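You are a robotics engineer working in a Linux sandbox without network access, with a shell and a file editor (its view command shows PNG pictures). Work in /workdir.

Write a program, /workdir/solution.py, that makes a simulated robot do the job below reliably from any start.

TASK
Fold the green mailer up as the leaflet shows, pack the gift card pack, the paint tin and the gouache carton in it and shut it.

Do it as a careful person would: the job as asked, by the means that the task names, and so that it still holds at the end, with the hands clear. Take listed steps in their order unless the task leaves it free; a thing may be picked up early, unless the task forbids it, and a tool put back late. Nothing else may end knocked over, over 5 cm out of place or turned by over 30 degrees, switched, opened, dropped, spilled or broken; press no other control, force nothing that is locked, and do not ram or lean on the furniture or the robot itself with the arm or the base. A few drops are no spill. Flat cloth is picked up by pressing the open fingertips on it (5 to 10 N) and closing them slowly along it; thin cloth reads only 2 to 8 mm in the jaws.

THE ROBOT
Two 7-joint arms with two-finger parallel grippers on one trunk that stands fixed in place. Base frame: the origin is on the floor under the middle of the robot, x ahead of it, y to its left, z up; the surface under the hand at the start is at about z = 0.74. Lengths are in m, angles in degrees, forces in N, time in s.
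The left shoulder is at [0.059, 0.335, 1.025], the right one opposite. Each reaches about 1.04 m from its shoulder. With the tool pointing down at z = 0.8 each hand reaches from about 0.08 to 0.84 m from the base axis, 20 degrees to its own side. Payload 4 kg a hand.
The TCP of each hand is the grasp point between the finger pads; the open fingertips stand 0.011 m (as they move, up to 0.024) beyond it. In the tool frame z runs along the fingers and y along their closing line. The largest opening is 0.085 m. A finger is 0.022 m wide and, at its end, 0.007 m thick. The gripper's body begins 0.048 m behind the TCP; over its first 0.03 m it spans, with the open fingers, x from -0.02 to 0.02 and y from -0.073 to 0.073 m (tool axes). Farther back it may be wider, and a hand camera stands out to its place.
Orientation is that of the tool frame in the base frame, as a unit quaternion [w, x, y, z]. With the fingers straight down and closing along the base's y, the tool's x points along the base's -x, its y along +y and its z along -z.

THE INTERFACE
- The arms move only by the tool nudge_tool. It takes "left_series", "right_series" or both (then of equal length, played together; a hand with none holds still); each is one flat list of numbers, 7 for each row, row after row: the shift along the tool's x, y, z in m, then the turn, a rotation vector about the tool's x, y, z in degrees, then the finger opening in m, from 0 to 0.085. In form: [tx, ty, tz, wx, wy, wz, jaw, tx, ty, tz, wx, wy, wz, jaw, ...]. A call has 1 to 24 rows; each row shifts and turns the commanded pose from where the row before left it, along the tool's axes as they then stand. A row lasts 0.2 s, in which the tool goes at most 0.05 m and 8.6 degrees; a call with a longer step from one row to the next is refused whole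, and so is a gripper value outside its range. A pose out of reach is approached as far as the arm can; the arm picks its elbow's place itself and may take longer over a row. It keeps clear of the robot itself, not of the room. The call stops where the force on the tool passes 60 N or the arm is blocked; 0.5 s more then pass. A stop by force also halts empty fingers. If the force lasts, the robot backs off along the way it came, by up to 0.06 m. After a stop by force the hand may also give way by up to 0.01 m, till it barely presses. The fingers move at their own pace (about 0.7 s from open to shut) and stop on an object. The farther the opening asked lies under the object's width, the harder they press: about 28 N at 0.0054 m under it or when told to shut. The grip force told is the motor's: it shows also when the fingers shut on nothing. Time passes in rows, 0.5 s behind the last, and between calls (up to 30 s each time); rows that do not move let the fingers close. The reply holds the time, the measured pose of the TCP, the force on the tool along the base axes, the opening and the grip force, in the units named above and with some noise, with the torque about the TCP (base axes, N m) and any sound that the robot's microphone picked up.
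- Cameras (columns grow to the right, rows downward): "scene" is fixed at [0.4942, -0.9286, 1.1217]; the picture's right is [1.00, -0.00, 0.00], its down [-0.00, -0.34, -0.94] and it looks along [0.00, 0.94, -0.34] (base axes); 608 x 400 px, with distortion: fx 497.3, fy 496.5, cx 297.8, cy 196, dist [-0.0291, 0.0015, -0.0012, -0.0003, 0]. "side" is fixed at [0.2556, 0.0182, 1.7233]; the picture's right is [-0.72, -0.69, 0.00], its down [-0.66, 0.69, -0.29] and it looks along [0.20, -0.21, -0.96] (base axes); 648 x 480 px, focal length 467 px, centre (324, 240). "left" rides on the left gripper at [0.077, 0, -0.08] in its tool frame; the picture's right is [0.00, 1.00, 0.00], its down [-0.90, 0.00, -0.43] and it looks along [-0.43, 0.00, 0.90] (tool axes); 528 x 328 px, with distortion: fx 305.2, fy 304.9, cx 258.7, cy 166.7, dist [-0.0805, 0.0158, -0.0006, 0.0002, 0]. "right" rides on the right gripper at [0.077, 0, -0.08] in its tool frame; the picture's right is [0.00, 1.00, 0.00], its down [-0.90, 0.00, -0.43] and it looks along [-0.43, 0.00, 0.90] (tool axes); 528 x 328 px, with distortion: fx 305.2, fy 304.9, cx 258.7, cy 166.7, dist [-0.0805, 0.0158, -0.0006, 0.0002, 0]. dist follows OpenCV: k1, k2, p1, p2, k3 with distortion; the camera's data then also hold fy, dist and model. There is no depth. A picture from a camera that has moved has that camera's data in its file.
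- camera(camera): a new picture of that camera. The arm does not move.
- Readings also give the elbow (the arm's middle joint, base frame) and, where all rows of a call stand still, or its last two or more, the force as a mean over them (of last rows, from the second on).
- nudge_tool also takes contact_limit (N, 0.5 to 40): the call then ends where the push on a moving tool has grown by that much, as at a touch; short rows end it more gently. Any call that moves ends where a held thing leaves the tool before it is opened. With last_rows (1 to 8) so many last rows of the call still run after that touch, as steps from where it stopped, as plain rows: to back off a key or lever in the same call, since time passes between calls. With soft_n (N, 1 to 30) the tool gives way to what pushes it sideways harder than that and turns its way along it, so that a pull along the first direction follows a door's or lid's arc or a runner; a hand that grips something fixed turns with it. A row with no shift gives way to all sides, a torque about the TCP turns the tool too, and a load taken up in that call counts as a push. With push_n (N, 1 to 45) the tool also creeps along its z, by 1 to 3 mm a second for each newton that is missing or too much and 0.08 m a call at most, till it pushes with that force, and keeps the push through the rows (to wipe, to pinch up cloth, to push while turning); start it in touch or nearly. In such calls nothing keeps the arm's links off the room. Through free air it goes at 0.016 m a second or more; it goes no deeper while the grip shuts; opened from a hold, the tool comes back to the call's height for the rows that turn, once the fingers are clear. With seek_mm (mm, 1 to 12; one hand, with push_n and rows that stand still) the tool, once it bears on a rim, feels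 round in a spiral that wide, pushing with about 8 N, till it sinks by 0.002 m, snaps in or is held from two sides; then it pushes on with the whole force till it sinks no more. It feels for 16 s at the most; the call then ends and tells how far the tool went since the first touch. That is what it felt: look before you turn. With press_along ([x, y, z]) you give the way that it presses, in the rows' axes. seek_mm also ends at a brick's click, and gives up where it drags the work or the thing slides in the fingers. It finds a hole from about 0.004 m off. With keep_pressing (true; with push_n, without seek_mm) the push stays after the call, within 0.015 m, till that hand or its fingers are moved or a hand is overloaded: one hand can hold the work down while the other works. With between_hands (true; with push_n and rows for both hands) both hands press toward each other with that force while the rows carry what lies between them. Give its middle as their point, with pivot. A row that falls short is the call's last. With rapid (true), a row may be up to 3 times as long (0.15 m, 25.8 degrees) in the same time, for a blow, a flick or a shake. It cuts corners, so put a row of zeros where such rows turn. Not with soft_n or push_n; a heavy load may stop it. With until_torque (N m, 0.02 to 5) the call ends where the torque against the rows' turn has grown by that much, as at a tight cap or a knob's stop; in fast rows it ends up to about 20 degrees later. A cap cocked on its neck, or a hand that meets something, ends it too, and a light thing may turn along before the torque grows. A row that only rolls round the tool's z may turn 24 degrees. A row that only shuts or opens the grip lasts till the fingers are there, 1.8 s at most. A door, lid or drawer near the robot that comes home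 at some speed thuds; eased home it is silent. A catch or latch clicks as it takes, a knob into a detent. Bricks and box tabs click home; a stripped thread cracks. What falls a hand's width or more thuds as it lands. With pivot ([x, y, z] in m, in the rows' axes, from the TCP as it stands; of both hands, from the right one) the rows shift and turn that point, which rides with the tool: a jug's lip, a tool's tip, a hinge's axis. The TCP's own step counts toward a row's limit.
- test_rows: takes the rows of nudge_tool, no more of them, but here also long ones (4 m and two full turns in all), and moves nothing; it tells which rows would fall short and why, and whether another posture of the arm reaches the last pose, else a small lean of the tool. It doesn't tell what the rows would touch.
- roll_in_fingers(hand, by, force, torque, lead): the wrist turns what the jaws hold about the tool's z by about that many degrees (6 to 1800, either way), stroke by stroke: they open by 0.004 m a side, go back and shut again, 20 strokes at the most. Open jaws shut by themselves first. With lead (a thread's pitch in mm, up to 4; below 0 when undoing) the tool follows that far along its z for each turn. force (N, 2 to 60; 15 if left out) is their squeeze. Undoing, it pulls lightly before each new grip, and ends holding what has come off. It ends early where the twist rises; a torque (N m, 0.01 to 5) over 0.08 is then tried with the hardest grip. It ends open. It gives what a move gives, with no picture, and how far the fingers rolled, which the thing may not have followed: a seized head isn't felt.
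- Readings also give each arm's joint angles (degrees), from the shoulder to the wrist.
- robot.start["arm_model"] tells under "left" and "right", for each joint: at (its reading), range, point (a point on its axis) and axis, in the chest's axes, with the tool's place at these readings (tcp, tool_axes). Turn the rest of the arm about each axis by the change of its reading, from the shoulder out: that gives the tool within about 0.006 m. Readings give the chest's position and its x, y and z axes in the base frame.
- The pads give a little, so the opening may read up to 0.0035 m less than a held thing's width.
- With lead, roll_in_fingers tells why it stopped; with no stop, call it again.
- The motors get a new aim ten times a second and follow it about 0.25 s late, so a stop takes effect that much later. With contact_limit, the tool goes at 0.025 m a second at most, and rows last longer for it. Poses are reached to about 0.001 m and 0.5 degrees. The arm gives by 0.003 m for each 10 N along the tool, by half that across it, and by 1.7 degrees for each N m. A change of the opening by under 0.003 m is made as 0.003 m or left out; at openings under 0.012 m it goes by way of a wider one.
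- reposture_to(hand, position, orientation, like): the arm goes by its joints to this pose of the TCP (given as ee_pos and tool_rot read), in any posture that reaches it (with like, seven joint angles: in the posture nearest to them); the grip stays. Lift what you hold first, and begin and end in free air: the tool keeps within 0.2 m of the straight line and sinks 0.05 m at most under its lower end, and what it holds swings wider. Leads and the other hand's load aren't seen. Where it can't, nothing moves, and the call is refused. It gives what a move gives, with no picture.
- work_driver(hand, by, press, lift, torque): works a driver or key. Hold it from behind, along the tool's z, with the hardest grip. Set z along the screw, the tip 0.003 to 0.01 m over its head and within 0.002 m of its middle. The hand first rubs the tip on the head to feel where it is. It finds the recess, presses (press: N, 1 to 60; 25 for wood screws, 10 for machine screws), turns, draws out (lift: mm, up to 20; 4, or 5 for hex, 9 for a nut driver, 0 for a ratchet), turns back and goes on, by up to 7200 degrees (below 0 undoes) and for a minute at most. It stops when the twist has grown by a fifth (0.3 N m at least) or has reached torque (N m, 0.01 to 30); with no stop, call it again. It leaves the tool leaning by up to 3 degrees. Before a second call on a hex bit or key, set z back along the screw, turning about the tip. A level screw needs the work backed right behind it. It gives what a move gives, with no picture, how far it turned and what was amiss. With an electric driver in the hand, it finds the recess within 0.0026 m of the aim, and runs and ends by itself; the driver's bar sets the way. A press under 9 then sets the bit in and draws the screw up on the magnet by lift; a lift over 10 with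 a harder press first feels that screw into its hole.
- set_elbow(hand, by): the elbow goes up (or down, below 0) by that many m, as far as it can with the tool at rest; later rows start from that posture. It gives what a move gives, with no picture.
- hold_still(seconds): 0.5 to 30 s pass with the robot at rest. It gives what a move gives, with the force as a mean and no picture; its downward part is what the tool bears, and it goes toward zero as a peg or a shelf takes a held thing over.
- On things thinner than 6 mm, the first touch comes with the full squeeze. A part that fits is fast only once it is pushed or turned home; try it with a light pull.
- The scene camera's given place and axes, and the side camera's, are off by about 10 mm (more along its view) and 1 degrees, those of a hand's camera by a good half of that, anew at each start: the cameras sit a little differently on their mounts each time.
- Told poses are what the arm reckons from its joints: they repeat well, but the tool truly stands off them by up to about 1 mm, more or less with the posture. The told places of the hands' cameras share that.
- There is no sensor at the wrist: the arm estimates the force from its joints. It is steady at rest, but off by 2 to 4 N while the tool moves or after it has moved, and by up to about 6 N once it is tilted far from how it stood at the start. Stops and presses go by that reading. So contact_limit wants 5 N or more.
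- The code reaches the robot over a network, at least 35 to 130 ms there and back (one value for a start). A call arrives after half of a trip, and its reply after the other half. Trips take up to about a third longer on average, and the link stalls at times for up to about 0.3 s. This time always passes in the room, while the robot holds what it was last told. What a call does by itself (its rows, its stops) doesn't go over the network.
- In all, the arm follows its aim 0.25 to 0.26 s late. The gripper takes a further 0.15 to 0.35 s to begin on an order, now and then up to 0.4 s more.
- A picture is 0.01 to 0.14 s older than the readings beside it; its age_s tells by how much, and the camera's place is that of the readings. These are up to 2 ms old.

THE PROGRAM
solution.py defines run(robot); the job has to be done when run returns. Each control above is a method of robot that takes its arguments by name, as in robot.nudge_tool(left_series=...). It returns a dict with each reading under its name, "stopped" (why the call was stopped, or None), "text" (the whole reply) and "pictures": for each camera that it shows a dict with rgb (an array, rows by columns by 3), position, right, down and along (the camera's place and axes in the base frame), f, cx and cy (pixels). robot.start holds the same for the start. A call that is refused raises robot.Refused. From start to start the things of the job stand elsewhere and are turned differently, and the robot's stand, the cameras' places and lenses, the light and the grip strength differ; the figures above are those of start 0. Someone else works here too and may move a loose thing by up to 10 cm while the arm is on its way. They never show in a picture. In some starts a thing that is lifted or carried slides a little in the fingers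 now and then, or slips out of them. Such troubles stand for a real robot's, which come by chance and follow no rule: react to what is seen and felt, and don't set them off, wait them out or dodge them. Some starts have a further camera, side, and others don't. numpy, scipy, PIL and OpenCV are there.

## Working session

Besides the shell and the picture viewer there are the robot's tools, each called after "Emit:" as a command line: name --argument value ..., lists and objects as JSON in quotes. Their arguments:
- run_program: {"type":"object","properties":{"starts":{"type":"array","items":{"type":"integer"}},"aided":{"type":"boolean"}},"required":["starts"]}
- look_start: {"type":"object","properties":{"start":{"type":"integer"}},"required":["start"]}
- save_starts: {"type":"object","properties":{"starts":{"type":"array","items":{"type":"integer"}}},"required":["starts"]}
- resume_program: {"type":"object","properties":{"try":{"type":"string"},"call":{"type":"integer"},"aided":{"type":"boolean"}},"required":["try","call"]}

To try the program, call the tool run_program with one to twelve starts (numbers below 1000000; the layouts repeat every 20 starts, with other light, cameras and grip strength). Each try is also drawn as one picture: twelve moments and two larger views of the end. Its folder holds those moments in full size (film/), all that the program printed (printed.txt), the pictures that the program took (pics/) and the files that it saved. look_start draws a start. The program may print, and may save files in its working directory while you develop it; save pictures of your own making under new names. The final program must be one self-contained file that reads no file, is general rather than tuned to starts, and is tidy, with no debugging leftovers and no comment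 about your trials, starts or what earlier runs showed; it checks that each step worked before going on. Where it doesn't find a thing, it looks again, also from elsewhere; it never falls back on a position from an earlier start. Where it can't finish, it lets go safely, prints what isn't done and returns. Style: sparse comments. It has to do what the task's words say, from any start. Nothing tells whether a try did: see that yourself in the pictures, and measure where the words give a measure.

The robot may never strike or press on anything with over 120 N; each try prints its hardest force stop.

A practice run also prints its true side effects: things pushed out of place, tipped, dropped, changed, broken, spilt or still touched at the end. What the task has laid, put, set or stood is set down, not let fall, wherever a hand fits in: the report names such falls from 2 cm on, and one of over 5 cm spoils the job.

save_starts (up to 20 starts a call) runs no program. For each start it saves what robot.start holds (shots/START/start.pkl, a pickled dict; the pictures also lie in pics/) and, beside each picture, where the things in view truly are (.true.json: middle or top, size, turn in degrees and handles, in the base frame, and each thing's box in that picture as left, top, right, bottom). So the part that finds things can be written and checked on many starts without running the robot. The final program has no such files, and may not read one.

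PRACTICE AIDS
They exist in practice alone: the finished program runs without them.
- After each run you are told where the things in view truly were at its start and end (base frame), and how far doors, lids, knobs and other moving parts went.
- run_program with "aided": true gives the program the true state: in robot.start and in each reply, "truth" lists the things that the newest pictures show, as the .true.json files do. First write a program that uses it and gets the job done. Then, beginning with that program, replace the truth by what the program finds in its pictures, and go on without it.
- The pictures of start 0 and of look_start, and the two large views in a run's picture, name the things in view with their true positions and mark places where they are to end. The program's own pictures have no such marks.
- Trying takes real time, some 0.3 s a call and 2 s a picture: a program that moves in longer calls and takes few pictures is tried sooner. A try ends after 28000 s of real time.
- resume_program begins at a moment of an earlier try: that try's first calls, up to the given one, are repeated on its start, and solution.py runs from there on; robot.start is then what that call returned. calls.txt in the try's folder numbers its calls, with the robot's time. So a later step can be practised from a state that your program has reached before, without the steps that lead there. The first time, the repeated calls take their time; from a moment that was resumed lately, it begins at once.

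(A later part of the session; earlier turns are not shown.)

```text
truly, parts that move: green mailer back wall turns from 90 (shut) to 0 (open) degrees: -0 at the start, -0 to -0 on the way, -0 at the end; green mailer right back ear turns from 90 (shut) to 0 (open) degrees: 0 at the start, 0 to 0 on the way, 0 at the end; green mailer lid turns from 90 (shut) to 0 (open) degrees: -0 at the start, -0 to -0 on the way, -0 at the end; green mailer right lid wing turns from 90 (shut) to 0 (open) degrees: 0 at the start, 0 to 0 on the way, 0 at the end; green mailer right outer wall turns from 90 (shut) to 0 (open) degrees: -0 at the start, -0 to -0 on the way, -0 at the end; green mailer left back ear turns from 90 (shut) to 0 (open) degrees: 0 at the start, 0 to 0 on the way, 0 at the end; green mailer left lid wing turns from 90 (shut) to 0 (open) degrees: 0 at the start, 0 to 0 on the way, 0 at the end; green mailer tuck flap turns from 90 (shut) to 0 (open) degrees: -0 at the start, -0 to -0 on the way, -0 at the end
   q [-15.5, 17.5, -42.8, 84.2, 11.9, 82.9, 152.5] [-38.9, 29.9, -79.9, 85.5, 29.6, 88.9, 139.9]
[2] t=2 posture | l [450 220 329] F=[2 0 1] w=85.0 | r [450 -260 329] F=[1 0 0] w=85.0 [0.366, -0.242, 0.741] -91 0 
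   q [15.9, 22.0, -46.3, 76.1, 15.9, 88.5, 119.4] [-60.5, 20.5, -97.6, 95.5, 20.3, 87.6, 141.5]
   q [21.6, 22.0, -25.2, 71.4, 8.9, 88.8, 44.5] [-31.1, 9.1, -36.3, 88.6, 5.0, 84.2, -95.3]
   q [24.8, 9.5, 6.6, 86.0, -1.5, 84.7, -108.2] [2.2, 37.5, -75.7, 69.4, 36.4, 98.0, 21.7]

start 8: the program ran to its end; ended at 19 s after 12 calls; force stops 0; side effects: none; picture: runs/044_start8/film.png
truly, at the start (base frame, m): green mailer middle [0.476, -0.147, 0.741], turned -61.0 degrees; gift card pack middle [0.527, 0.204, 0.752], turned -111.0 degrees; green mailer inside top [0.48, -0.145, 0.743], turned -61.0 degrees; paint tin middle [0.442, 0.233, 0.752], turned -106.0 degrees; gouache carton middle [0.606, 0.177, 0.753], turned -107.0 degrees; goods tray middle [0.523, 0.205, 0.745], turned -109.0 degrees; green mailer front wall middle [0.402, -0.189, 0.741], turned to 0.0 degrees (shut 90.0, open 0.0); green mailer right front ear middle [0.456, -0.283, 0.741], turned to -0.0 degrees (shut 90.0, open 0.0); green mailer left front ear middle [0.35, -0.093, 0.741], turned to -0.0 degrees (shut 90.0, open 0.0); green mailer right outer wall middle [0.535, -0.252, 0.741], turned to -0.0 degrees (shut 90.0, open 0.0); green mailer left outer wall middle [0.418, -0.042, 0.741], turned to -0.0 degrees (shut 90.0, open 0.0); green mailer back wall middle [0.551, -0.106, 0.741], turned to -0.0 degrees (shut 90.0, open 0.0); green mailer right wall top middle [0.552, -0.283, 0.741], turned to 0.0 degrees (shut 90.0, open 0.0); green mailer left wall top middle [0.401, -0.012, 0.741], turned to 0.0 degrees (shut 90.0, open 0.0); green mailer right back ear middle [0.603, -0.201, 0.741], turned to 0.0 degrees (shut 90.0, open 0.0); green mailer right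 inner wall middle [0.569, -0.313, 0.741], turned to 0.0 degrees (shut 90.0, open 0.0)
truly, at the end (base frame, m): green mailer middle [0.476, -0.147, 0.741], turned -61.0 degrees; gift card pack middle [0.527, 0.204, 0.752], turned -111.0 degrees; green mailer inside top [0.48, -0.145, 0.743], turned -61.0 degrees; paint tin middle [0.442, 0.233, 0.752], turned -106.0 degrees; gouache carton middle [0.606, 0.177, 0.753], turned -107.0 degrees; green mailer left outer wall middle [0.418, -0.042, 0.741], turned to -0.0 degrees (shut 90.0, open 0.0); green mailer left wall top middle [0.401, -0.012, 0.741], turned to 0.0 degrees (shut 90.0, open 0.0); green mailer left inner wall middle [0.384, 0.018, 0.741], turned to 0.0 degrees (shut 90.0, open 0.0); green mailer left back ear middle [0.497, -0.011, 0.741], turned to 0.0 degrees (shut 90.0, open 0.0); green mailer left front ear middle [0.35, -0.093, 0.741], turned to -0.0 degrees (shut 90.0, open 0.0); goods tray middle [0.523, 0.205, 0.745], turned -109.0 degrees; green mailer back wall middle [0.551, -0.106, 0.741], turned to -0.0 degrees (shut 90.0, open 0.0); green mailer front wall middle [0.402, -0.189, 0.741], turned to 0.0 degrees (shut 90.0, open 0.0); green mailer left lid wing middle [0.576, 0.023, 0.741], turned to 0.0 degrees (shut 90.0, open 0.0); green mailer lid middle [0.625, -0.065, 0.741], turned to -0.0 degrees (shut 90.0, open 0.0); green mailer right outer wall middle [0.535, -0.252, 0.741], turned to -0.0 degrees (shut 90.0, open 0.0)
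truly, parts that move: green mailer front wall turns from 90 (shut) to 0 (open) degrees: 0 at the start, 0 to 0 on the way, 0 at the end; green mailer right front ear turns from 90 (shut) to 0 (open) degrees: -0 at the start, -0 to -0 on the way, -0 at the end; green mailer left front ear turns from 90 (shut) to 0 (open) degrees: -0 at the start, -0 to -0 on the way, -0 at the end; green mailer right outer wall turns from 90 (shut) to 0 (open) degrees: -0 at the start, -0 to -0 on the way, -0 at the end; green mailer left outer wall turns from 90 (shut) to 0 (open) degrees: -0 at the start, -0 to -0 on the way, -0 at the end; green mailer back wall turns from 90 (shut) to 0 (open) degrees: -0 at the start, -0 to -0 on the way, -0 at the end; green mailer right wall top turns from 90 (shut) to 0 (open) degrees: 0 at the start, 0 to 0 on the way, 0 at the end; green mailer left wall top turns from 90 (shut) to 0 (open) degrees: 0 at the start, 0 to 0 on the way, 0 at the end
   q [-14.0, 17.2, -40.7, 84.2, 11.2, 82.9, 153.1] [-38.9, 30.3, -80.0, 85.2, 29.6, 89.2, 139.9]
[2] t=4 posture | l [450 220 329] F=[0 1 -1] w=85.0 | r [450 -260 329] F=[1 0 1] w=85.0 [0.476, -0.147, 0.741] -61 0 
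   q [16.5, 21.6, -44.8, 76.1, 15.0, 88.4, 120.2] [-61.3, 20.4, -98.5, 96.0, 20.6, 87.3, 141.2]
   q [22.2, 21.5, -24.2, 71.7, 8.4, 88.5, 45.0] [-31.8, 8.9, -37.8, 88.7, 5.7, 84.1, -96.0]
   q [25.3, 9.2, 7.2, 86.4, -1.5, 84.3, -108.2] [2.3, 37.9, -76.7, 69.8, 37.5, 98.3, 20.9]

start 9: the program ran to its end; ended at 20 s after 12 calls; force stops 0; side effects: none; picture: runs/044_start9/film.png
truly, at the start (base frame, m): green mailer middle [0.4, -0.213, 0.741], turned -118.0 degrees; gift card pack middle [0.437, 0.161, 0.752], turned -78.0 degrees; green mailer inside top [0.404, -0.215, 0.743], turned -118.0 degrees; paint tin middle [0.35, 0.14, 0.752], turned -73.0 degrees; gouache carton middle [0.518, 0.181, 0.753], turned -74.0 degrees; goods tray middle [0.433, 0.16, 0.745], turned -76.0 degrees; green mailer left inner wall middle [0.489, -0.047, 0.741], turned to 0.0 degrees (shut 90.0, open 0.0); green mailer left wall top middle [0.473, -0.077, 0.741], turned to 0.0 degrees (shut 90.0, open 0.0); green mailer left outer wall middle [0.457, -0.108, 0.741], turned to -0.0 degrees (shut 90.0, open 0.0); green mailer back wall middle [0.476, -0.254, 0.741], turned to -0.0 degrees (shut 90.0, open 0.0); green mailer left front ear middle [0.377, -0.078, 0.741], turned to -0.0 degrees (shut 90.0, open 0.0); green mailer front wall middle [0.325, -0.173, 0.741], turned to 0.0 degrees (shut 90.0, open 0.0); green mailer left back ear middle [0.526, -0.157, 0.741], turned to 0.0 degrees (shut 90.0, open 0.0); green mailer right outer wall middle [0.344, -0.319, 0.741], turned to -0.0 degrees (shut 90.0, open 0.0); green mailer right back ear middle [0.424, -0.349, 0.741], turned to 0.0 degrees (shut 90.0, open 0.0); green mailer right front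 ear middle [0.275, -0.27, 0.741], turned to -0.0 degrees (shut 90.0, open 0.0)
truly, at the end (base frame, m): green mailer middle [0.4, -0.213, 0.741], turned -118.0 degrees; gift card pack middle [0.437, 0.161, 0.752], turned -78.0 degrees; green mailer inside top [0.404, -0.215, 0.743], turned -118.0 degrees; paint tin middle [0.35, 0.14, 0.752], turned -73.0 degrees; gouache carton middle [0.518, 0.181, 0.753], turned -74.0 degrees; goods tray middle [0.433, 0.16, 0.745], turned -76.0 degrees; green mailer left front ear middle [0.377, -0.078, 0.741], turned to -0.0 degrees (shut 90.0, open 0.0); green mailer left wall top middle [0.473, -0.077, 0.741], turned to 0.0 degrees (shut 90.0, open 0.0); green mailer left inner wall middle [0.489, -0.047, 0.741], turned to 0.0 degrees (shut 90.0, open 0.0); green mailer left outer wall middle [0.457, -0.108, 0.741], turned to -0.0 degrees (shut 90.0, open 0.0); green mailer left back ear middle [0.526, -0.157, 0.741], turned to 0.0 degrees (shut 90.0, open 0.0); green mailer front wall middle [0.325, -0.173, 0.741], turned to 0.0 degrees (shut 90.0, open 0.0); green mailer back wall middle [0.476, -0.254, 0.741], turned to -0.0 degrees (shut 90.0, open 0.0); green mailer left lid wing middle [0.597, -0.205, 0.741], turned to 0.0 degrees (shut 90.0, open 0.0)
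truly, parts that move: green mailer left inner wall turns from 90 (shut) to 0 (open) degrees: 0 at the start, 0 to 0 on the way, 0 at the end; green mailer left wall top turns from 90 (shut) to 0 (open) degrees: 0 at the start, 0 to 0 on the way, 0 at the end; green mailer left outer wall turns from 90 (shut) to 0 (open) degrees: -0 at the start, -0 to -0 on the way, -0 at the end; green mailer back wall turns from 90 (shut) to 0 (open) degrees: -0 at the start, -0 to -0 on the way, -0 at the end; green mailer left front ear turns from 90 (shut) to 0 (open) degrees: -0 at the start, -0 to -0 on the way, -0 at the end; green mailer front wall turns from 90 (shut) to 0 (open) degrees: 0 at the start, 0 to 0 on the way, 0 at the end; green mailer left back ear turns from 90 (shut) to 0 (open) degrees: 0 at the start, 0 to 0 on the way, 0 at the end; green mailer right outer wall turns from 90 (shut) to 0 (open) degrees: -0 at the start, -0 to -0 on the way, -0 at the end
   q [-13.7, 17.1, -40.1, 84.2, 10.9, 82.8, 153.5] [-39.0, 30.3, -80.4, 85.4, 29.9, 89.1, 139.7]
[2] t=4 posture | l [450 220 329] F=[0 0 0] w=85.0 | r [450 -260 329] F=[0 2 1] w=85.0 [0.4, -0.213, 0.741] -118 0 
   q [16.9, 21.8, -44.3, 75.8, 15.0, 88.5, 120.5] [-61.0, 20.9, -98.7, 95.8, 20.8, 87.5, 141.0]
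   q [22.5, 21.6, -23.6, 71.7, 8.4, 88.4, 45.0] [-30.8, 9.1, -36.2, 88.6, 5.2, 84.3, -95.9]
   q [26.0, 9.2, 7.8, 86.5, -1.3, 84.2, -108.3] [2.5, 37.8, -75.7, 69.0, 36.6, 98.4, 21.3]
```

Emit:
run_program --starts '[10,11,12,13,14,15,16,17,18,19]' --aided true

```text
start 10: the program ran to its end; ended at 21 s after 12 calls; force stops 0; side effects: none; picture: runs/045_start10/film.png
truly, at the start (base frame, m): green mailer middle [0.468, -0.167, 0.741], turned -112.0 degrees; gift card pack middle [0.447, 0.143, 0.752], turned -85.0 degrees; green mailer inside top [0.472, -0.168, 0.743], turned -112.0 degrees; paint tin middle [0.358, 0.131, 0.752], turned -80.0 degrees; gouache carton middle [0.529, 0.153, 0.753], turned -81.0 degrees; goods tray middle [0.442, 0.142, 0.745], turned -83.0 degrees; green mailer left inner wall middle [0.538, 0.009, 0.741], turned to 0.0 degrees (shut 90.0, open 0.0); green mailer back wall middle [0.548, -0.199, 0.741], turned to -0.0 degrees (shut 90.0, open 0.0); green mailer right back ear middle [0.506, -0.299, 0.741], turned to 0.0 degrees (shut 90.0, open 0.0); green mailer right outer wall middle [0.423, -0.278, 0.741], turned to -0.0 degrees (shut 90.0, open 0.0); green mailer left wall top middle [0.526, -0.023, 0.741], turned to 0.0 degrees (shut 90.0, open 0.0); green mailer right wall top middle [0.41, -0.31, 0.741], turned to 0.0 degrees (shut 90.0, open 0.0); green mailer lid middle [0.625, -0.23, 0.741], turned to -0.0 degrees (shut 90.0, open 0.0); green mailer right lid wing middle [0.588, -0.323, 0.741], turned to 0.0 degrees (shut 90.0, open 0.0); green mailer front wall middle [0.389, -0.135, 0.741], turned to 0.0 degrees (shut 90.0, open 0.0); green mailer right front ear middle [0.349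, -0.236, 0.741], turned to -0.0 degrees (shut 90.0, open 0.0)
truly, at the end (base frame, m): green mailer middle [0.468, -0.167, 0.741], turned -112.0 degrees; gift card pack middle [0.447, 0.143, 0.752], turned -85.0 degrees; green mailer inside top [0.472, -0.168, 0.743], turned -112.0 degrees; paint tin middle [0.358, 0.131, 0.752], turned -80.0 degrees; gouache carton middle [0.529, 0.153, 0.753], turned -81.0 degrees; green mailer left front ear middle [0.43, -0.034, 0.741], turned to -0.0 degrees (shut 90.0, open 0.0); goods tray middle [0.442, 0.142, 0.745], turned -83.0 degrees; green mailer left outer wall middle [0.513, -0.055, 0.741], turned to -0.0 degrees (shut 90.0, open 0.0); green mailer front wall middle [0.389, -0.135, 0.741], turned to 0.0 degrees (shut 90.0, open 0.0); green mailer left wall top middle [0.526, -0.023, 0.741], turned to 0.0 degrees (shut 90.0, open 0.0); green mailer left inner wall middle [0.538, 0.009, 0.741], turned to 0.0 degrees (shut 90.0, open 0.0); green mailer left back ear middle [0.587, -0.097, 0.741], turned to 0.0 degrees (shut 90.0, open 0.0); green mailer back wall middle [0.548, -0.199, 0.741], turned to -0.0 degrees (shut 90.0, open 0.0); green mailer right front ear middle [0.349, -0.236, 0.741], turned to -0.0 degrees (shut 90.0, open 0.0); green mailer right outer wall middle [0.423, -0.278, 0.741], turned to -0.0 degrees (shut 90.0, open 0.0); green mailer left lid wing middle [0.663, -0.137, 0.741], turned to 0.0 degrees (shut 90.0, open 0.0)
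truly, parts that move: green mailer left inner wall turns from 90 (shut) to 0 (open) degrees: 0 at the start, 0 to 0 on the way, 0 at the end; green mailer back wall turns from 90 (shut) to 0 (open) degrees: -0 at the start, -0 to -0 on the way, -0 at the end; green mailer right back ear turns from 90 (shut) to 0 (open) degrees: 0 at the start, 0 to 0 on the way, 0 at the end; green mailer right outer wall turns from 90 (shut) to 0 (open) degrees: -0 at the start, -0 to -0 on the way, -0 at the end; green mailer left wall top turns from 90 (shut) to 0 (open) degrees: 0 at the start, 0 to 0 on the way, 0 at the end; green mailer right wall top turns from 90 (shut) to 0 (open) degrees: 0 at the start, 0 to 0 on the way, 0 at the end; green mailer lid turns from 90 (shut) to 0 (open) degrees: -0 at the start, -0 to -0 on the way, -0 at the end; green mailer right lid wing turns from 90 (shut) to 0 (open) degrees: 0 at the start, 0 to 0 on the way, 0 at the end
   q [-16.8, 18.0, -44.7, 84.3, 12.6, 82.9, 151.8] [-38.8, 30.2, -79.9, 85.2, 29.5, 89.1, 139.9]
[2] t=3 posture | l [450 220 329] F=[0 -1 -4] w=85.0 | r [450 -260 329] F=[-1 0 0] w=85.0 [0.468, -0.167, 0.741] -112 0 
   q [14.9, 22.4, -47.7, 76.2, 16.4, 88.4, 119.2] [-61.1, 20.6, -98.1, 95.7, 20.3, 87.5, 141.5]
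   q [21.0, 22.2, -26.3, 71.3, 9.5, 89.0, 44.1] [-31.2, 9.0, -36.8, 88.7, 5.5, 84.2, -95.7]
   q [24.3, 9.3, 5.7, 86.3, -1.0, 84.3, -108.6] [2.2, 37.8, -76.3, 69.7, 37.1, 98.1, 21.3]

start 11: the program ran to its end; ended at 34 s after 12 calls; force stops 0; side effects: none; picture: runs/045_start11/film.png
truly, at the start (base frame, m): green mailer middle [0.379, -0.17, 0.741], turned -45.0 degrees; gift card pack middle [0.42, 0.194, 0.752], turned -101.0 degrees; green mailer inside top [0.382, -0.167, 0.743], turned -45.0 degrees; paint tin middle [0.331, 0.208, 0.752], turned -96.0 degrees; gouache carton middle [0.502, 0.182, 0.753], turned -97.0 degrees; goods tray middle [0.415, 0.195, 0.745], turned -99.0 degrees; green mailer back wall middle [0.44, -0.109, 0.741], turned to -0.0 degrees (shut 90.0, open 0.0); green mailer right back ear middle [0.516, -0.187, 0.741], turned to 0.0 degrees (shut 90.0, open 0.0); green mailer lid middle [0.499, -0.05, 0.741], turned to -0.0 degrees (shut 90.0, open 0.0); green mailer right outer wall middle [0.465, -0.255, 0.741], turned to -0.0 degrees (shut 90.0, open 0.0); green mailer left back ear middle [0.361, -0.034, 0.741], turned to 0.0 degrees (shut 90.0, open 0.0); green mailer right lid wing middle [0.57, -0.12, 0.741], turned to 0.0 degrees (shut 90.0, open 0.0); green mailer left outer wall middle [0.294, -0.086, 0.741], turned to -0.0 degrees (shut 90.0, open 0.0); green mailer left lid wing middle [0.428, 0.021, 0.741], turned to 0.0 degrees (shut 90.0, open 0.0); green mailer right wall top middle [0.489, -0.279, 0.741], turned to 0.0 degrees (shut 90.0, open 0.0); green mailer front wall middle [0.319, -0.231, 0.741], turned to 0.0 degrees (shut 90.0, open 0.0)
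truly, at the end (base frame, m): green mailer middle [0.379, -0.17, 0.741], turned -45.0 degrees; gift card pack middle [0.42, 0.194, 0.752], turned -101.0 degrees; green mailer inside top [0.382, -0.167, 0.743], turned -45.0 degrees; paint tin middle [0.331, 0.208, 0.752], turned -96.0 degrees; gouache carton middle [0.502, 0.182, 0.753], turned -97.0 degrees; goods tray middle [0.415, 0.195, 0.745], turned -99.0 degrees; green mailer left back ear middle [0.361, -0.034, 0.741], turned to 0.0 degrees (shut 90.0, open 0.0); green mailer left lid wing middle [0.428, 0.021, 0.741], turned to 0.0 degrees (shut 90.0, open 0.0); green mailer back wall middle [0.44, -0.109, 0.741], turned to -0.0 degrees (shut 90.0, open 0.0); green mailer lid middle [0.499, -0.05, 0.741], turned to -0.0 degrees (shut 90.0, open 0.0); green mailer left outer wall middle [0.294, -0.086, 0.741], turned to -0.0 degrees (shut 90.0, open 0.0); green mailer tuck flap middle [0.555, 0.007, 0.741], turned to -0.0 degrees (shut 90.0, open 0.0); green mailer left wall top middle [0.269, -0.061, 0.741], turned to 0.0 degrees (shut 90.0, open 0.0); green mailer right lid wing middle [0.57, -0.12, 0.741], turned to 0.0 degrees (shut 90.0, open 0.0); green mailer left inner wall middle [0.245, -0.037, 0.741], turned to 0.0 degrees (shut 90.0, open 0.0); green mailer right back ear middle [0.516, -0.187, 0.741], turned to 0.0 degrees (shut 90.0, open 0.0)
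truly, parts that move: green mailer back wall turns from 90 (shut) to 0 (open) degrees: -0 at the start, -0 to -0 on the way, -0 at the end; green mailer right back ear turns from 90 (shut) to 0 (open) degrees: 0 at the start, 0 to 0 on the way, 0 at the end; green mailer lid turns from 90 (shut) to 0 (open) degrees: -0 at the start, -0 to -0 on the way, -0 at the end; green mailer right outer wall turns from 90 (shut) to 0 (open) degrees: -0 at the start, -0 to -0 on the way, -0 at the end; green mailer left back ear turns from 90 (shut) to 0 (open) degrees: 0 at the start, 0 to 0 on the way, 0 at the end; green mailer right lid wing turns from 90 (shut) to 0 (open) degrees: 0 at the start, 0 to 0 on the way, 0 at the end; green mailer left outer wall turns from 90 (shut) to 0 (open) degrees: -0 at the start, -0 to -0 on the way, -0 at the end; green mailer left lid wing turns from 90 (shut) to 0 (open) degrees: 0 at the start, 0 to 0 on the way, 0 at the end
   q [-13.1, 16.7, -38.8, 84.4, 10.3, 82.5, 153.9] [-39.0, 30.4, -80.6, 85.6, 30.1, 89.1, 139.5]
[2] t=19 posture | l [450 220 329] F=[2 0 0] w=85.0 | r [450 -260 329] F=[0 0 -1] w=85.0 [0.379, -0.17, 0.741] -45 0 
   q [17.4, 21.3, -43.4, 76.4, 14.7, 88.2, 120.7] [-60.5, 21.0, -98.2, 95.6, 20.8, 87.7, 140.4]
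   q [23.2, 21.4, -23.0, 71.9, 8.4, 88.4, 45.1] [-30.9, 9.1, -36.3, 88.5, 5.1, 84.3, -95.8]
   q [26.5, 9.3, 8.4, 86.3, -1.3, 84.6, -108.2] [2.6, 37.3, -74.7, 68.9, 36.0, 98.0, 22.0]

start 12: the program ran to its end; ended at 20 s after 12 calls; force stops 0; side effects: none; picture: runs/045_start12/film.png
truly, at the start (base frame, m): green mailer middle [0.355, -0.195, 0.741], turned -75.0 degrees; gift card pack middle [0.411, 0.167, 0.752], turned -101.0 degrees; green mailer inside top [0.358, -0.194, 0.743], turned -75.0 degrees; paint tin middle [0.322, 0.181, 0.752], turned -96.0 degrees; gouache carton middle [0.493, 0.155, 0.753], turned -97.0 degrees; goods tray middle [0.406, 0.168, 0.745], turned -99.0 degrees; green mailer back wall middle [0.437, -0.174, 0.741], turned to -0.0 degrees (shut 90.0, open 0.0); green mailer lid middle [0.519, -0.152, 0.741], turned to -0.0 degrees (shut 90.0, open 0.0); green mailer left back ear middle [0.409, -0.069, 0.741], turned to 0.0 degrees (shut 90.0, open 0.0); green mailer left lid wing middle [0.493, -0.055, 0.741], turned to 0.0 degrees (shut 90.0, open 0.0); green mailer right back ear middle [0.463, -0.279, 0.741], turned to 0.0 degrees (shut 90.0, open 0.0); green mailer left outer wall middle [0.324, -0.079, 0.741], turned to -0.0 degrees (shut 90.0, open 0.0); green mailer right lid wing middle [0.544, -0.249, 0.741], turned to 0.0 degrees (shut 90.0, open 0.0); green mailer right outer wall middle [0.385, -0.311, 0.741], turned to -0.0 degrees (shut 90.0, open 0.0); green mailer left wall top middle [0.316, -0.045, 0.741], turned to 0.0 degrees (shut 90.0, open 0.0); green mailer tuck flap middle [0.596, -0.132, 0.741], turned to -0.0 degrees (shut 90.0, open 0.0)
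truly, at the end (base frame, m): green mailer middle [0.355, -0.195, 0.741], turned -75.0 degrees; gift card pack middle [0.411, 0.167, 0.752], turned -101.0 degrees; green mailer inside top [0.358, -0.194, 0.743], turned -75.0 degrees; paint tin middle [0.322, 0.181, 0.752], turned -96.0 degrees; gouache carton middle [0.493, 0.155, 0.753], turned -97.0 degrees; green mailer left back ear middle [0.409, -0.069, 0.741], turned to 0.0 degrees (shut 90.0, open 0.0); goods tray middle [0.406, 0.168, 0.745], turned -99.0 degrees; green mailer left lid wing middle [0.493, -0.055, 0.741], turned to 0.0 degrees (shut 90.0, open 0.0); green mailer left outer wall middle [0.324, -0.079, 0.741], turned to -0.0 degrees (shut 90.0, open 0.0); green mailer left wall top middle [0.316, -0.045, 0.741], turned to 0.0 degrees (shut 90.0, open 0.0); green mailer left inner wall middle [0.307, -0.012, 0.741], turned to 0.0 degrees (shut 90.0, open 0.0); green mailer back wall middle [0.437, -0.174, 0.741], turned to -0.0 degrees (shut 90.0, open 0.0); green mailer lid middle [0.519, -0.152, 0.741], turned to -0.0 degrees (shut 90.0, open 0.0); green mailer left front ear middle [0.246, -0.111, 0.741], turned to -0.0 degrees (shut 90.0, open 0.0); green mailer tuck flap middle [0.596, -0.132, 0.741], turned to -0.0 degrees (shut 90.0, open 0.0); green mailer front wall middle [0.272, -0.217, 0.741], turned to 0.0 degrees (shut 90.0, open 0.0)
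truly, parts that move: green mailer back wall turns from 90 (shut) to 0 (open) degrees: -0 at the start, -0 to -0 on the way, -0 at the end; green mailer lid turns from 90 (shut) to 0 (open) degrees: -0 at the start, -0 to -0 on the way, -0 at the end; green mailer left back ear turns from 90 (shut) to 0 (open) degrees: 0 at the start, 0 to 0 on the way, 0 at the end; green mailer left lid wing turns from 90 (shut) to 0 (open) degrees: 0 at the start, 0 to 0 on the way, 0 at the end; green mailer right back ear turns from 90 (shut) to 0 (open) degrees: 0 at the start, 0 to 0 on the way, 0 at the end; green mailer left outer wall turns from 90 (shut) to 0 (open) degrees: -0 at the start, -0 to -0 on the way, -0 at the end; green mailer right lid wing turns from 90 (shut) to 0 (open) degrees: 0 at the start, 0 to 0 on the way, 0 at the end; green mailer right outer wall turns from 90 (shut) to 0 (open) degrees: -0 at the start, -0 to -0 on the way, -0 at the end
   q [-13.7, 17.0, -40.2, 84.3, 11.2, 82.7, 153.2] [-39.2, 30.4, -80.6, 85.6, 30.0, 89.0, 139.4]
[2] t=4 posture | l [450 220 329] F=[0 1 1] w=85.0 | r [450 -260 329] F=[1 -1 -1] w=85.0 [0.355, -0.195, 0.741] -75 0 
   q [16.3, 21.2, -44.7, 76.4, 14.6, 88.0, 120.7] [-60.8, 21.1, -98.6, 95.7, 20.9, 87.6, 140.7]
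   q [22.2, 21.7, -23.9, 71.4, 8.2, 88.7, 45.3] [-31.1, 9.0, -36.6, 88.6, 5.4, 84.2, -95.8]
   q [25.3, 9.3, 7.6, 86.2, -1.8, 84.5, -107.9] [2.4, 37.6, -75.4, 69.2, 36.4, 98.2, 21.6]

start 13: the program ran to its end; ended at 19 s after 12 calls; force stops 0; side effects: none; picture: runs/045_start13/film.png
truly, at the start (base frame, m): green mailer middle [0.419, -0.145, 0.741], turned -150.0 degrees; gift card pack middle [0.393, 0.14, 0.752], turned -86.0 degrees; green mailer inside top [0.421, -0.149, 0.743], turned -150.0 degrees; paint tin middle [0.304, 0.13, 0.752], turned -81.0 degrees; gouache carton middle [0.476, 0.149, 0.753], turned -82.0 degrees; goods tray middle [0.388, 0.139, 0.745], turned -84.0 degrees; green mailer back wall middle [0.461, -0.22, 0.741], turned to -0.0 degrees (shut 90.0, open 0.0); green mailer left back ear middle [0.555, -0.165, 0.741], turned to 0.0 degrees (shut 90.0, open 0.0); green mailer lid middle [0.502, -0.293, 0.741], turned to -0.0 degrees (shut 90.0, open 0.0); green mailer left lid wing middle [0.59, -0.243, 0.741], turned to 0.0 degrees (shut 90.0, open 0.0); green mailer left outer wall middle [0.523, -0.086, 0.741], turned to -0.0 degrees (shut 90.0, open 0.0); green mailer left front ear middle [0.472, -0.018, 0.741], turned to -0.0 degrees (shut 90.0, open 0.0); green mailer left wall top middle [0.553, -0.069, 0.741], turned to 0.0 degrees (shut 90.0, open 0.0); green mailer right back ear middle [0.366, -0.272, 0.741], turned to 0.0 degrees (shut 90.0, open 0.0); green mailer tuck flap middle [0.542, -0.362, 0.741], turned to -0.0 degrees (shut 90.0, open 0.0); green mailer right lid wing middle [0.415, -0.342, 0.741], turned to 0.0 degrees (shut 90.0, open 0.0)
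truly, at the end (base frame, m): green mailer middle [0.419, -0.145, 0.741], turned -150.0 degrees; gift card pack middle [0.393, 0.14, 0.752], turned -86.0 degrees; green mailer inside top [0.421, -0.149, 0.743], turned -150.0 degrees; paint tin middle [0.304, 0.13, 0.752], turned -81.0 degrees; gouache carton middle [0.476, 0.149, 0.753], turned -82.0 degrees; green mailer front wall middle [0.377, -0.071, 0.741], turned to 0.0 degrees (shut 90.0, open 0.0); green mailer left front ear middle [0.472, -0.018, 0.741], turned to -0.0 degrees (shut 90.0, open 0.0); goods tray middle [0.388, 0.139, 0.745], turned -84.0 degrees; green mailer left outer wall middle [0.523, -0.086, 0.741], turned to -0.0 degrees (shut 90.0, open 0.0); green mailer left wall top middle [0.553, -0.069, 0.741], turned to 0.0 degrees (shut 90.0, open 0.0); green mailer right front ear middle [0.283, -0.126, 0.741], turned to -0.0 degrees (shut 90.0, open 0.0); green mailer left inner wall middle [0.583, -0.052, 0.741], turned to 0.0 degrees (shut 90.0, open 0.0); green mailer left back ear middle [0.555, -0.165, 0.741], turned to 0.0 degrees (shut 90.0, open 0.0); green mailer back wall middle [0.461, -0.22, 0.741], turned to -0.0 degrees (shut 90.0, open 0.0); green mailer right outer wall middle [0.314, -0.204, 0.741], turned to -0.0 degrees (shut 90.0, open 0.0); green mailer right wall top middle [0.284, -0.222, 0.741], turned to 0.0 degrees (shut 90.0, open 0.0)
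truly, parts that move: green mailer back wall turns from 90 (shut) to 0 (open) degrees: -0 at the start, -0 to -0 on the way, -0 at the end; green mailer left back ear turns from 90 (shut) to 0 (open) degrees: 0 at the start, 0 to 0 on the way, 0 at the end; green mailer lid turns from 90 (shut) to 0 (open) degrees: -0 at the start, -0 to -0 on the way, -0 at the end; green mailer left lid wing turns from 90 (shut) to 0 (open) degrees: 0 at the start, 0 to 0 on the way, 0 at the end; green mailer left outer wall turns from 90 (shut) to 0 (open) degrees: -0 at the start, -0 to -0 on the way, -0 at the end; green mailer left front ear turns from 90 (shut) to 0 (open) degrees: -0 at the start, -0 to -0 on the way, -0 at the end; green mailer left wall top turns from 90 (shut) to 0 (open) degrees: 0 at the start, 0 to 0 on the way, 0 at the end; green mailer right back ear turns from 90 (shut) to 0 (open) degrees: 0 at the start, 0 to 0 on the way, 0 at the end
   q [-18.0, 18.3, -46.6, 84.3, 13.3, 83.0, 151.2] [-38.9, 30.3, -80.2, 85.3, 29.7, 89.1, 139.9]
[2] t=4 posture | l [450 220 329] F=[0 0 0] w=85.0 | r [450 -260 329] F=[1 1 0] w=85.0 [0.419, -0.145, 0.741] -150 0 
   q [14.3, 22.7, -49.0, 76.1, 17.0, 88.6, 118.5] [-61.0, 20.8, -98.2, 95.7, 20.6, 87.5, 141.4]
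   q [20.3, 22.3, -27.3, 71.3, 9.8, 89.0, 44.0] [-30.9, 9.0, -36.6, 88.5, 5.6, 84.3, -96.0]
   q [23.6, 9.5, 5.1, 86.0, -1.1, 84.6, -108.7] [2.4, 37.6, -75.6, 69.4, 36.7, 98.2, 21.2]

start 14: the program ran to its end; ended at 19 s after 12 calls; force stops 0; side effects: none; picture: runs/045_start14/film.png
truly, at the start (base frame, m): green mailer middle [0.484, -0.192, 0.741], turned -160.0 degrees; gift card pack middle [0.507, 0.187, 0.752], turned -87.0 degrees; green mailer inside top [0.485, -0.195, 0.743], turned -160.0 degrees; paint tin middle [0.417, 0.179, 0.752], turned -82.0 degrees; gouache carton middle [0.589, 0.195, 0.753], turned -83.0 degrees; green mailer front wall middle [0.455, -0.111, 0.741], turned to 0.0 degrees (shut 90.0, open 0.0); goods tray middle [0.502, 0.187, 0.745], turned -85.0 degrees; green mailer right front ear middle [0.353, -0.149, 0.741], turned to -0.0 degrees (shut 90.0, open 0.0); green mailer right outer wall middle [0.371, -0.232, 0.741], turned to -0.0 degrees (shut 90.0, open 0.0); green mailer right wall top middle [0.338, -0.244, 0.741], turned to -0.0 degrees (shut 90.0, open 0.0); green mailer left front ear middle [0.558, -0.076, 0.741], turned to -0.0 degrees (shut 90.0, open 0.0); green mailer back wall middle [0.513, -0.272, 0.741], turned to -0.0 degrees (shut 90.0, open 0.0); green mailer left outer wall middle [0.597, -0.151, 0.741], turned to -0.0 degrees (shut 90.0, open 0.0); green mailer right back ear middle [0.41, -0.307, 0.741], turned to 0.0 degrees (shut 90.0, open 0.0); green mailer right inner wall middle [0.306, -0.255, 0.741], turned to -0.0 degrees (shut 90.0, open 0.0); green mailer left wall top middle [0.63, -0.139, 0.741], turned to 0.0 degrees (shut 90.0, open 0.0)
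truly, at the end (base frame, m): green mailer middle [0.484, -0.192, 0.741], turned -160.0 degrees; gift card pack middle [0.507, 0.187, 0.752], turned -87.0 degrees; green mailer inside top [0.485, -0.195, 0.743], turned -160.0 degrees; paint tin middle [0.417, 0.179, 0.752], turned -82.0 degrees; gouache carton middle [0.589, 0.195, 0.753], turned -83.0 degrees; green mailer front wall middle [0.455, -0.111, 0.741], turned to 0.0 degrees (shut 90.0, open 0.0); goods tray middle [0.502, 0.187, 0.745], turned -85.0 degrees; green mailer right front ear middle [0.353, -0.149, 0.741], turned to -0.0 degrees (shut 90.0, open 0.0); green mailer left front ear middle [0.558, -0.076, 0.741], turned to -0.0 degrees (shut 90.0, open 0.0); green mailer right outer wall middle [0.371, -0.232, 0.741], turned to -0.0 degrees (shut 90.0, open 0.0); green mailer left outer wall middle [0.597, -0.151, 0.741], turned to -0.0 degrees (shut 90.0, open 0.0); green mailer right wall top middle [0.338, -0.244, 0.741], turned to -0.0 degrees (shut 90.0, open 0.0); green mailer left wall top middle [0.63, -0.139, 0.741], turned to 0.0 degrees (shut 90.0, open 0.0); green mailer right inner wall middle [0.306, -0.255, 0.741], turned to -0.0 degrees (shut 90.0, open 0.0); green mailer back wall middle [0.513, -0.272, 0.741], turned to -0.0 degrees (shut 90.0, open 0.0); green mailer left inner wall middle [0.662, -0.128, 0.741], turned to 0.0 degrees (shut 90.0, open 0.0)
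truly, parts that move: green mailer front wall turns from 90 (shut) to 0 (open) degrees: 0 at the start, 0 to 0 on the way, 0 at the end; green mailer right front ear turns from 90 (shut) to 0 (open) degrees: -0 at the start, -0 to -0 on the way, -0 at the end; green mailer right outer wall turns from 90 (shut) to 0 (open) degrees: -0 at the start, -0 to -0 on the way, -0 at the end; green mailer right wall top turns from 90 (shut) to 0 (open) degrees: -0 at the start, -0 to -0 on the way, -0 at the end; green mailer left front ear turns from 90 (shut) to 0 (open) degrees: -0 at the start, -0 to -0 on the way, -0 at the end; green mailer back wall turns from 90 (shut) to 0 (open) degrees: -0 at the start, -0 to -0 on the way, -0 at the end; green mailer left outer wall turns from 90 (shut) to 0 (open) degrees: -0 at the start, -0 to -0 on the way, -0 at the end; green mailer right back ear turns from 90 (shut) to 0 (open) degrees: 0 at the start, 0 to 0 on the way, 0 at the end
   q [-17.2, 18.1, -45.5, 84.3, 12.9, 83.0, 151.5] [-38.7, 30.3, -79.7, 85.0, 29.4, 89.3, 140.3]
[2] t=4 posture | l [450 220 329] F=[1 0 -2] w=85.0 | r [450 -260 329] F=[-1 0 -1] w=85.0 [0.484, -0.192, 0.741] -160 0 
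   q [14.6, 22.5, -48.2, 76.1, 16.6, 88.6, 118.9] [-61.5, 20.0, -98.2, 96.2, 20.4, 86.9, 141.4]
   q [20.7, 22.1, -26.7, 71.3, 9.6, 89.0, 43.9] [-32.0, 8.4, -37.7, 89.4, 5.6, 83.5, -96.3]
   q [23.9, 9.5, 5.5, 85.9, -1.1, 84.6, -108.8] [2.2, 38.0, -76.7, 69.8, 37.5, 98.1, 20.6]

start 15: the program ran to its end; ended at 23 s after 12 calls; force stops 0; side effects: none; picture: runs/045_start15/film.png
truly, at the start (base frame, m): green mailer middle [0.455, -0.055, 0.741], turned -56.0 degrees; gift card pack middle [0.478, 0.287, 0.752], turned -93.0 degrees; green mailer inside top [0.458, -0.053, 0.743], turned -56.0 degrees; paint tin middle [0.388, 0.288, 0.752], turned -88.0 degrees; gouache carton middle [0.561, 0.285, 0.753], turned -89.0 degrees; goods tray middle [0.473, 0.287, 0.745], turned -91.0 degrees; green mailer front wall middle [0.384, -0.103, 0.741], turned to 0.0 degrees (shut 90.0, open 0.0); green mailer right outer wall middle [0.522, -0.154, 0.741], turned to -0.0 degrees (shut 90.0, open 0.0); green mailer right front ear middle [0.446, -0.192, 0.741], turned to -0.0 degrees (shut 90.0, open 0.0); green mailer back wall middle [0.525, -0.007, 0.741], turned to -0.0 degrees (shut 90.0, open 0.0); green mailer right wall top middle [0.541, -0.183, 0.741], turned to 0.0 degrees (shut 90.0, open 0.0); green mailer right back ear middle [0.585, -0.098, 0.741], turned to 0.0 degrees (shut 90.0, open 0.0); green mailer left outer wall middle [0.387, 0.044, 0.741], turned to -0.0 degrees (shut 90.0, open 0.0); green mailer left lid wing middle [0.539, 0.123, 0.741], turned to 0.0 degrees (shut 90.0, open 0.0); green mailer left front ear middle [0.324, -0.012, 0.741], turned to -0.0 degrees (shut 90.0, open 0.0); green mailer right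 inner wall middle [0.56, -0.212, 0.741], turned to 0.0 degrees (shut 90.0, open 0.0)
truly, at the end (base frame, m): green mailer middle [0.455, -0.055, 0.741], turned -56.0 degrees; gift card pack middle [0.478, 0.287, 0.752], turned -93.0 degrees; green mailer inside top [0.458, -0.053, 0.743], turned -56.0 degrees; paint tin middle [0.388, 0.288, 0.752], turned -88.0 degrees; gouache carton middle [0.561, 0.285, 0.753], turned -89.0 degrees; green mailer front wall middle [0.384, -0.103, 0.741], turned to 0.0 degrees (shut 90.0, open 0.0); green mailer left outer wall middle [0.387, 0.044, 0.741], turned to -0.0 degrees (shut 90.0, open 0.0); goods tray middle [0.473, 0.287, 0.745], turned -91.0 degrees; green mailer left front ear middle [0.324, -0.012, 0.741], turned to -0.0 degrees (shut 90.0, open 0.0); green mailer back wall middle [0.525, -0.007, 0.741], turned to -0.0 degrees (shut 90.0, open 0.0); green mailer left inner wall middle [0.349, 0.102, 0.741], turned to 0.0 degrees (shut 90.0, open 0.0); green mailer left wall top middle [0.368, 0.073, 0.741], turned to 0.0 degrees (shut 90.0, open 0.0); green mailer left back ear middle [0.463, 0.082, 0.741], turned to 0.0 degrees (shut 90.0, open 0.0); green mailer left lid wing middle [0.539, 0.123, 0.741], turned to 0.0 degrees (shut 90.0, open 0.0); green mailer right outer wall middle [0.522, -0.154, 0.741], turned to -0.0 degrees (shut 90.0, open 0.0); green mailer right front ear middle [0.446, -0.192, 0.741], turned to -0.0 degrees (shut 90.0, open 0.0)
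truly, parts that move: green mailer front wall turns from 90 (shut) to 0 (open) degrees: 0 at the start, 0 to 0 on the way, 0 at the end; green mailer right outer wall turns from 90 (shut) to 0 (open) degrees: -0 at the start, -0 to -0 on the way, -0 at the end; green mailer right front ear turns from 90 (shut) to 0 (open) degrees: -0 at the start, -0 to -0 on the way, -0 at the end; green mailer back wall turns from 90 (shut) to 0 (open) degrees: -0 at the start, -0 to -0 on the way, -0 at the end; green mailer right wall top turns from 90 (shut) to 0 (open) degrees: 0 at the start, 0 to 0 on the way, 0 at the end; green mailer right back ear turns from 90 (shut) to 0 (open) degrees: 0 at the start, 0 to 0 on the way, 0 at the end; green mailer left outer wall turns from 90 (shut) to 0 (open) degrees: -0 at the start, -0 to -0 on the way, -0 at the end; green mailer left lid wing turns from 90 (shut) to 0 (open) degrees: 0 at the start, 0 to 0 on the way, 0 at the end
   q [-14.0, 17.1, -40.8, 84.4, 11.4, 82.7, 153.0] [-38.6, 30.3, -79.7, 85.1, 29.5, 89.2, 140.2]
[2] t=6 posture | l [450 220 329] F=[0 0 0] w=85.0 | r [450 -260 328] F=[1 0 -1] w=85.0 [0.455, -0.055, 0.741] -56 0 
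   q [16.1, 21.4, -44.9, 76.1, 15.0, 88.4, 120.5] [-61.7, 20.3, -98.4, 96.0, 20.1, 86.9, 141.5]
   q [21.8, 21.4, -24.2, 71.8, 8.3, 88.4, 45.1] [-32.4, 8.7, -38.0, 89.0, 5.5, 83.8, -96.2]
   q [25.1, 9.3, 7.3, 86.2, -1.6, 84.5, -107.8] [1.8, 37.8, -77.0, 69.9, 37.4, 98.1, 20.7]

start 16: the program ran to its end; ended at 19 s after 12 calls; force stops 0; side effects: none; picture: runs/045_start16/film.png
truly, at the start (base frame, m): green mailer middle [0.482, -0.187, 0.741], turned -59.0 degrees; gift card pack middle [0.476, 0.202, 0.752], turned -109.0 degrees; green mailer inside top [0.485, -0.185, 0.743], turned -59.0 degrees; paint tin middle [0.39, 0.229, 0.752], turned -104.0 degrees; gouache carton middle [0.555, 0.178, 0.753], turned -105.0 degrees; goods tray middle [0.471, 0.204, 0.745], turned -107.0 degrees; green mailer right outer wall middle [0.543, -0.29, 0.741], turned to -0.0 degrees (shut 90.0, open 0.0); green mailer front wall middle [0.409, -0.231, 0.741], turned to 0.0 degrees (shut 90.0, open 0.0); green mailer back wall middle [0.556, -0.143, 0.741], turned to -0.0 degrees (shut 90.0, open 0.0); green mailer right front ear middle [0.465, -0.324, 0.741], turned to -0.0 degrees (shut 90.0, open 0.0); green mailer right back ear middle [0.61, -0.237, 0.741], turned to 0.0 degrees (shut 90.0, open 0.0); green mailer right wall top middle [0.561, -0.32, 0.741], turned to 0.0 degrees (shut 90.0, open 0.0); green mailer right inner wall middle [0.579, -0.35, 0.741], turned to 0.0 degrees (shut 90.0, open 0.0); green mailer left outer wall middle [0.421, -0.084, 0.741], turned to -0.0 degrees (shut 90.0, open 0.0); green mailer left front ear middle [0.354, -0.137, 0.741], turned to -0.0 degrees (shut 90.0, open 0.0); green mailer left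 back ear middle [0.499, -0.051, 0.741], turned to 0.0 degrees (shut 90.0, open 0.0)
truly, at the end (base frame, m): green mailer middle [0.482, -0.187, 0.741], turned -59.0 degrees; gift card pack middle [0.476, 0.202, 0.752], turned -109.0 degrees; green mailer inside top [0.485, -0.185, 0.743], turned -59.0 degrees; paint tin middle [0.39, 0.229, 0.752], turned -104.0 degrees; gouache carton middle [0.555, 0.178, 0.753], turned -105.0 degrees; green mailer left wall top middle [0.403, -0.054, 0.741], turned to 0.0 degrees (shut 90.0, open 0.0); green mailer left inner wall middle [0.385, -0.025, 0.741], turned to 0.0 degrees (shut 90.0, open 0.0); green mailer left outer wall middle [0.421, -0.084, 0.741], turned to -0.0 degrees (shut 90.0, open 0.0); goods tray middle [0.471, 0.204, 0.745], turned -107.0 degrees; green mailer left back ear middle [0.499, -0.051, 0.741], turned to 0.0 degrees (shut 90.0, open 0.0); green mailer left front ear middle [0.354, -0.137, 0.741], turned to -0.0 degrees (shut 90.0, open 0.0); green mailer left lid wing middle [0.577, -0.014, 0.741], turned to 0.0 degrees (shut 90.0, open 0.0); green mailer back wall middle [0.556, -0.143, 0.741], turned to -0.0 degrees (shut 90.0, open 0.0); green mailer front wall middle [0.409, -0.231, 0.741], turned to 0.0 degrees (shut 90.0, open 0.0); green mailer lid middle [0.628, -0.1, 0.741], turned to -0.0 degrees (shut 90.0, open 0.0)
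truly, parts that move: green mailer right outer wall turns from 90 (shut) to 0 (open) degrees: -0 at the start, -0 to -0 on the way, -0 at the end; green mailer front wall turns from 90 (shut) to 0 (open) degrees: 0 at the start, 0 to 0 on the way, 0 at the end; green mailer back wall turns from 90 (shut) to 0 (open) degrees: -0 at the start, -0 to -0 on the way, -0 at the end; green mailer right front ear turns from 90 (shut) to 0 (open) degrees: -0 at the start, -0 to -0 on the way, -0 at the end; green mailer right back ear turns from 90 (shut) to 0 (open) degrees: 0 at the start, 0 to 0 on the way, 0 at the end; green mailer right wall top turns from 90 (shut) to 0 (open) degrees: 0 at the start, 0 to 0 on the way, 0 at the end; green mailer right inner wall turns from 90 (shut) to 0 (open) degrees: 0 at the start, 0 to 0 on the way, 0 at the end; green mailer left outer wall turns from 90 (shut) to 0 (open) degrees: -0 at the start, -0 to -0 on the way, -0 at the end
   q [-13.7, 17.1, -40.3, 84.1, 11.1, 82.9, 153.3] [-38.9, 30.2, -80.2, 85.4, 29.7, 89.1, 139.7]
[2] t=3 posture | l [450 220 329] F=[1 2 -2] w=85.0 | r [449 -260 329] F=[1 2 -3] w=85.0 [0.482, -0.187, 0.741] -59 0 
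   q [16.2, 21.1, -44.6, 76.7, 14.7, 87.7, 120.7] [-60.6, 20.8, -97.8, 95.6, 20.7, 87.6, 141.3]
   q [22.2, 21.5, -23.9, 71.8, 8.3, 88.4, 45.2] [-31.7, 8.9, -37.0, 88.9, 5.2, 83.8, -95.7]
   q [25.4, 9.1, 7.5, 86.6, -1.5, 84.2, -108.2] [2.1, 37.7, -76.2, 69.5, 36.9, 98.1, 21.6]

start 17: the program ran to its end; ended at 19 s after 12 calls; force stops 0; side effects: none; picture: runs/045_start17/film.png
truly, at the start (base frame, m): green mailer middle [0.487, -0.17, 0.741], turned -63.0 degrees; gift card pack middle [0.464, 0.161, 0.752], turned -83.0 degrees; green mailer inside top [0.491, -0.168, 0.743], turned -63.0 degrees; paint tin middle [0.375, 0.147, 0.752], turned -78.0 degrees; gouache carton middle [0.546, 0.174, 0.753], turned -79.0 degrees; goods tray middle [0.459, 0.16, 0.745], turned -81.0 degrees; green mailer right front ear middle [0.461, -0.305, 0.741], turned to -0.0 degrees (shut 90.0, open 0.0); green mailer left lid wing middle [0.593, -0.004, 0.741], turned to 0.0 degrees (shut 90.0, open 0.0); green mailer right outer wall middle [0.541, -0.277, 0.741], turned to -0.0 degrees (shut 90.0, open 0.0); green mailer front wall middle [0.411, -0.208, 0.741], turned to 0.0 degrees (shut 90.0, open 0.0); green mailer left back ear middle [0.513, -0.035, 0.741], turned to 0.0 degrees (shut 90.0, open 0.0); green mailer right wall top middle [0.557, -0.308, 0.741], turned to 0.0 degrees (shut 90.0, open 0.0); green mailer left inner wall middle [0.402, -0.001, 0.741], turned to 0.0 degrees (shut 90.0, open 0.0); green mailer right inner wall middle [0.572, -0.339, 0.741], turned to 0.0 degrees (shut 90.0, open 0.0); green mailer left wall top middle [0.417, -0.032, 0.741], turned to 0.0 degrees (shut 90.0, open 0.0); green mailer right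 back ear middle [0.611, -0.229, 0.741], turned to 0.0 degrees (shut 90.0, open 0.0)
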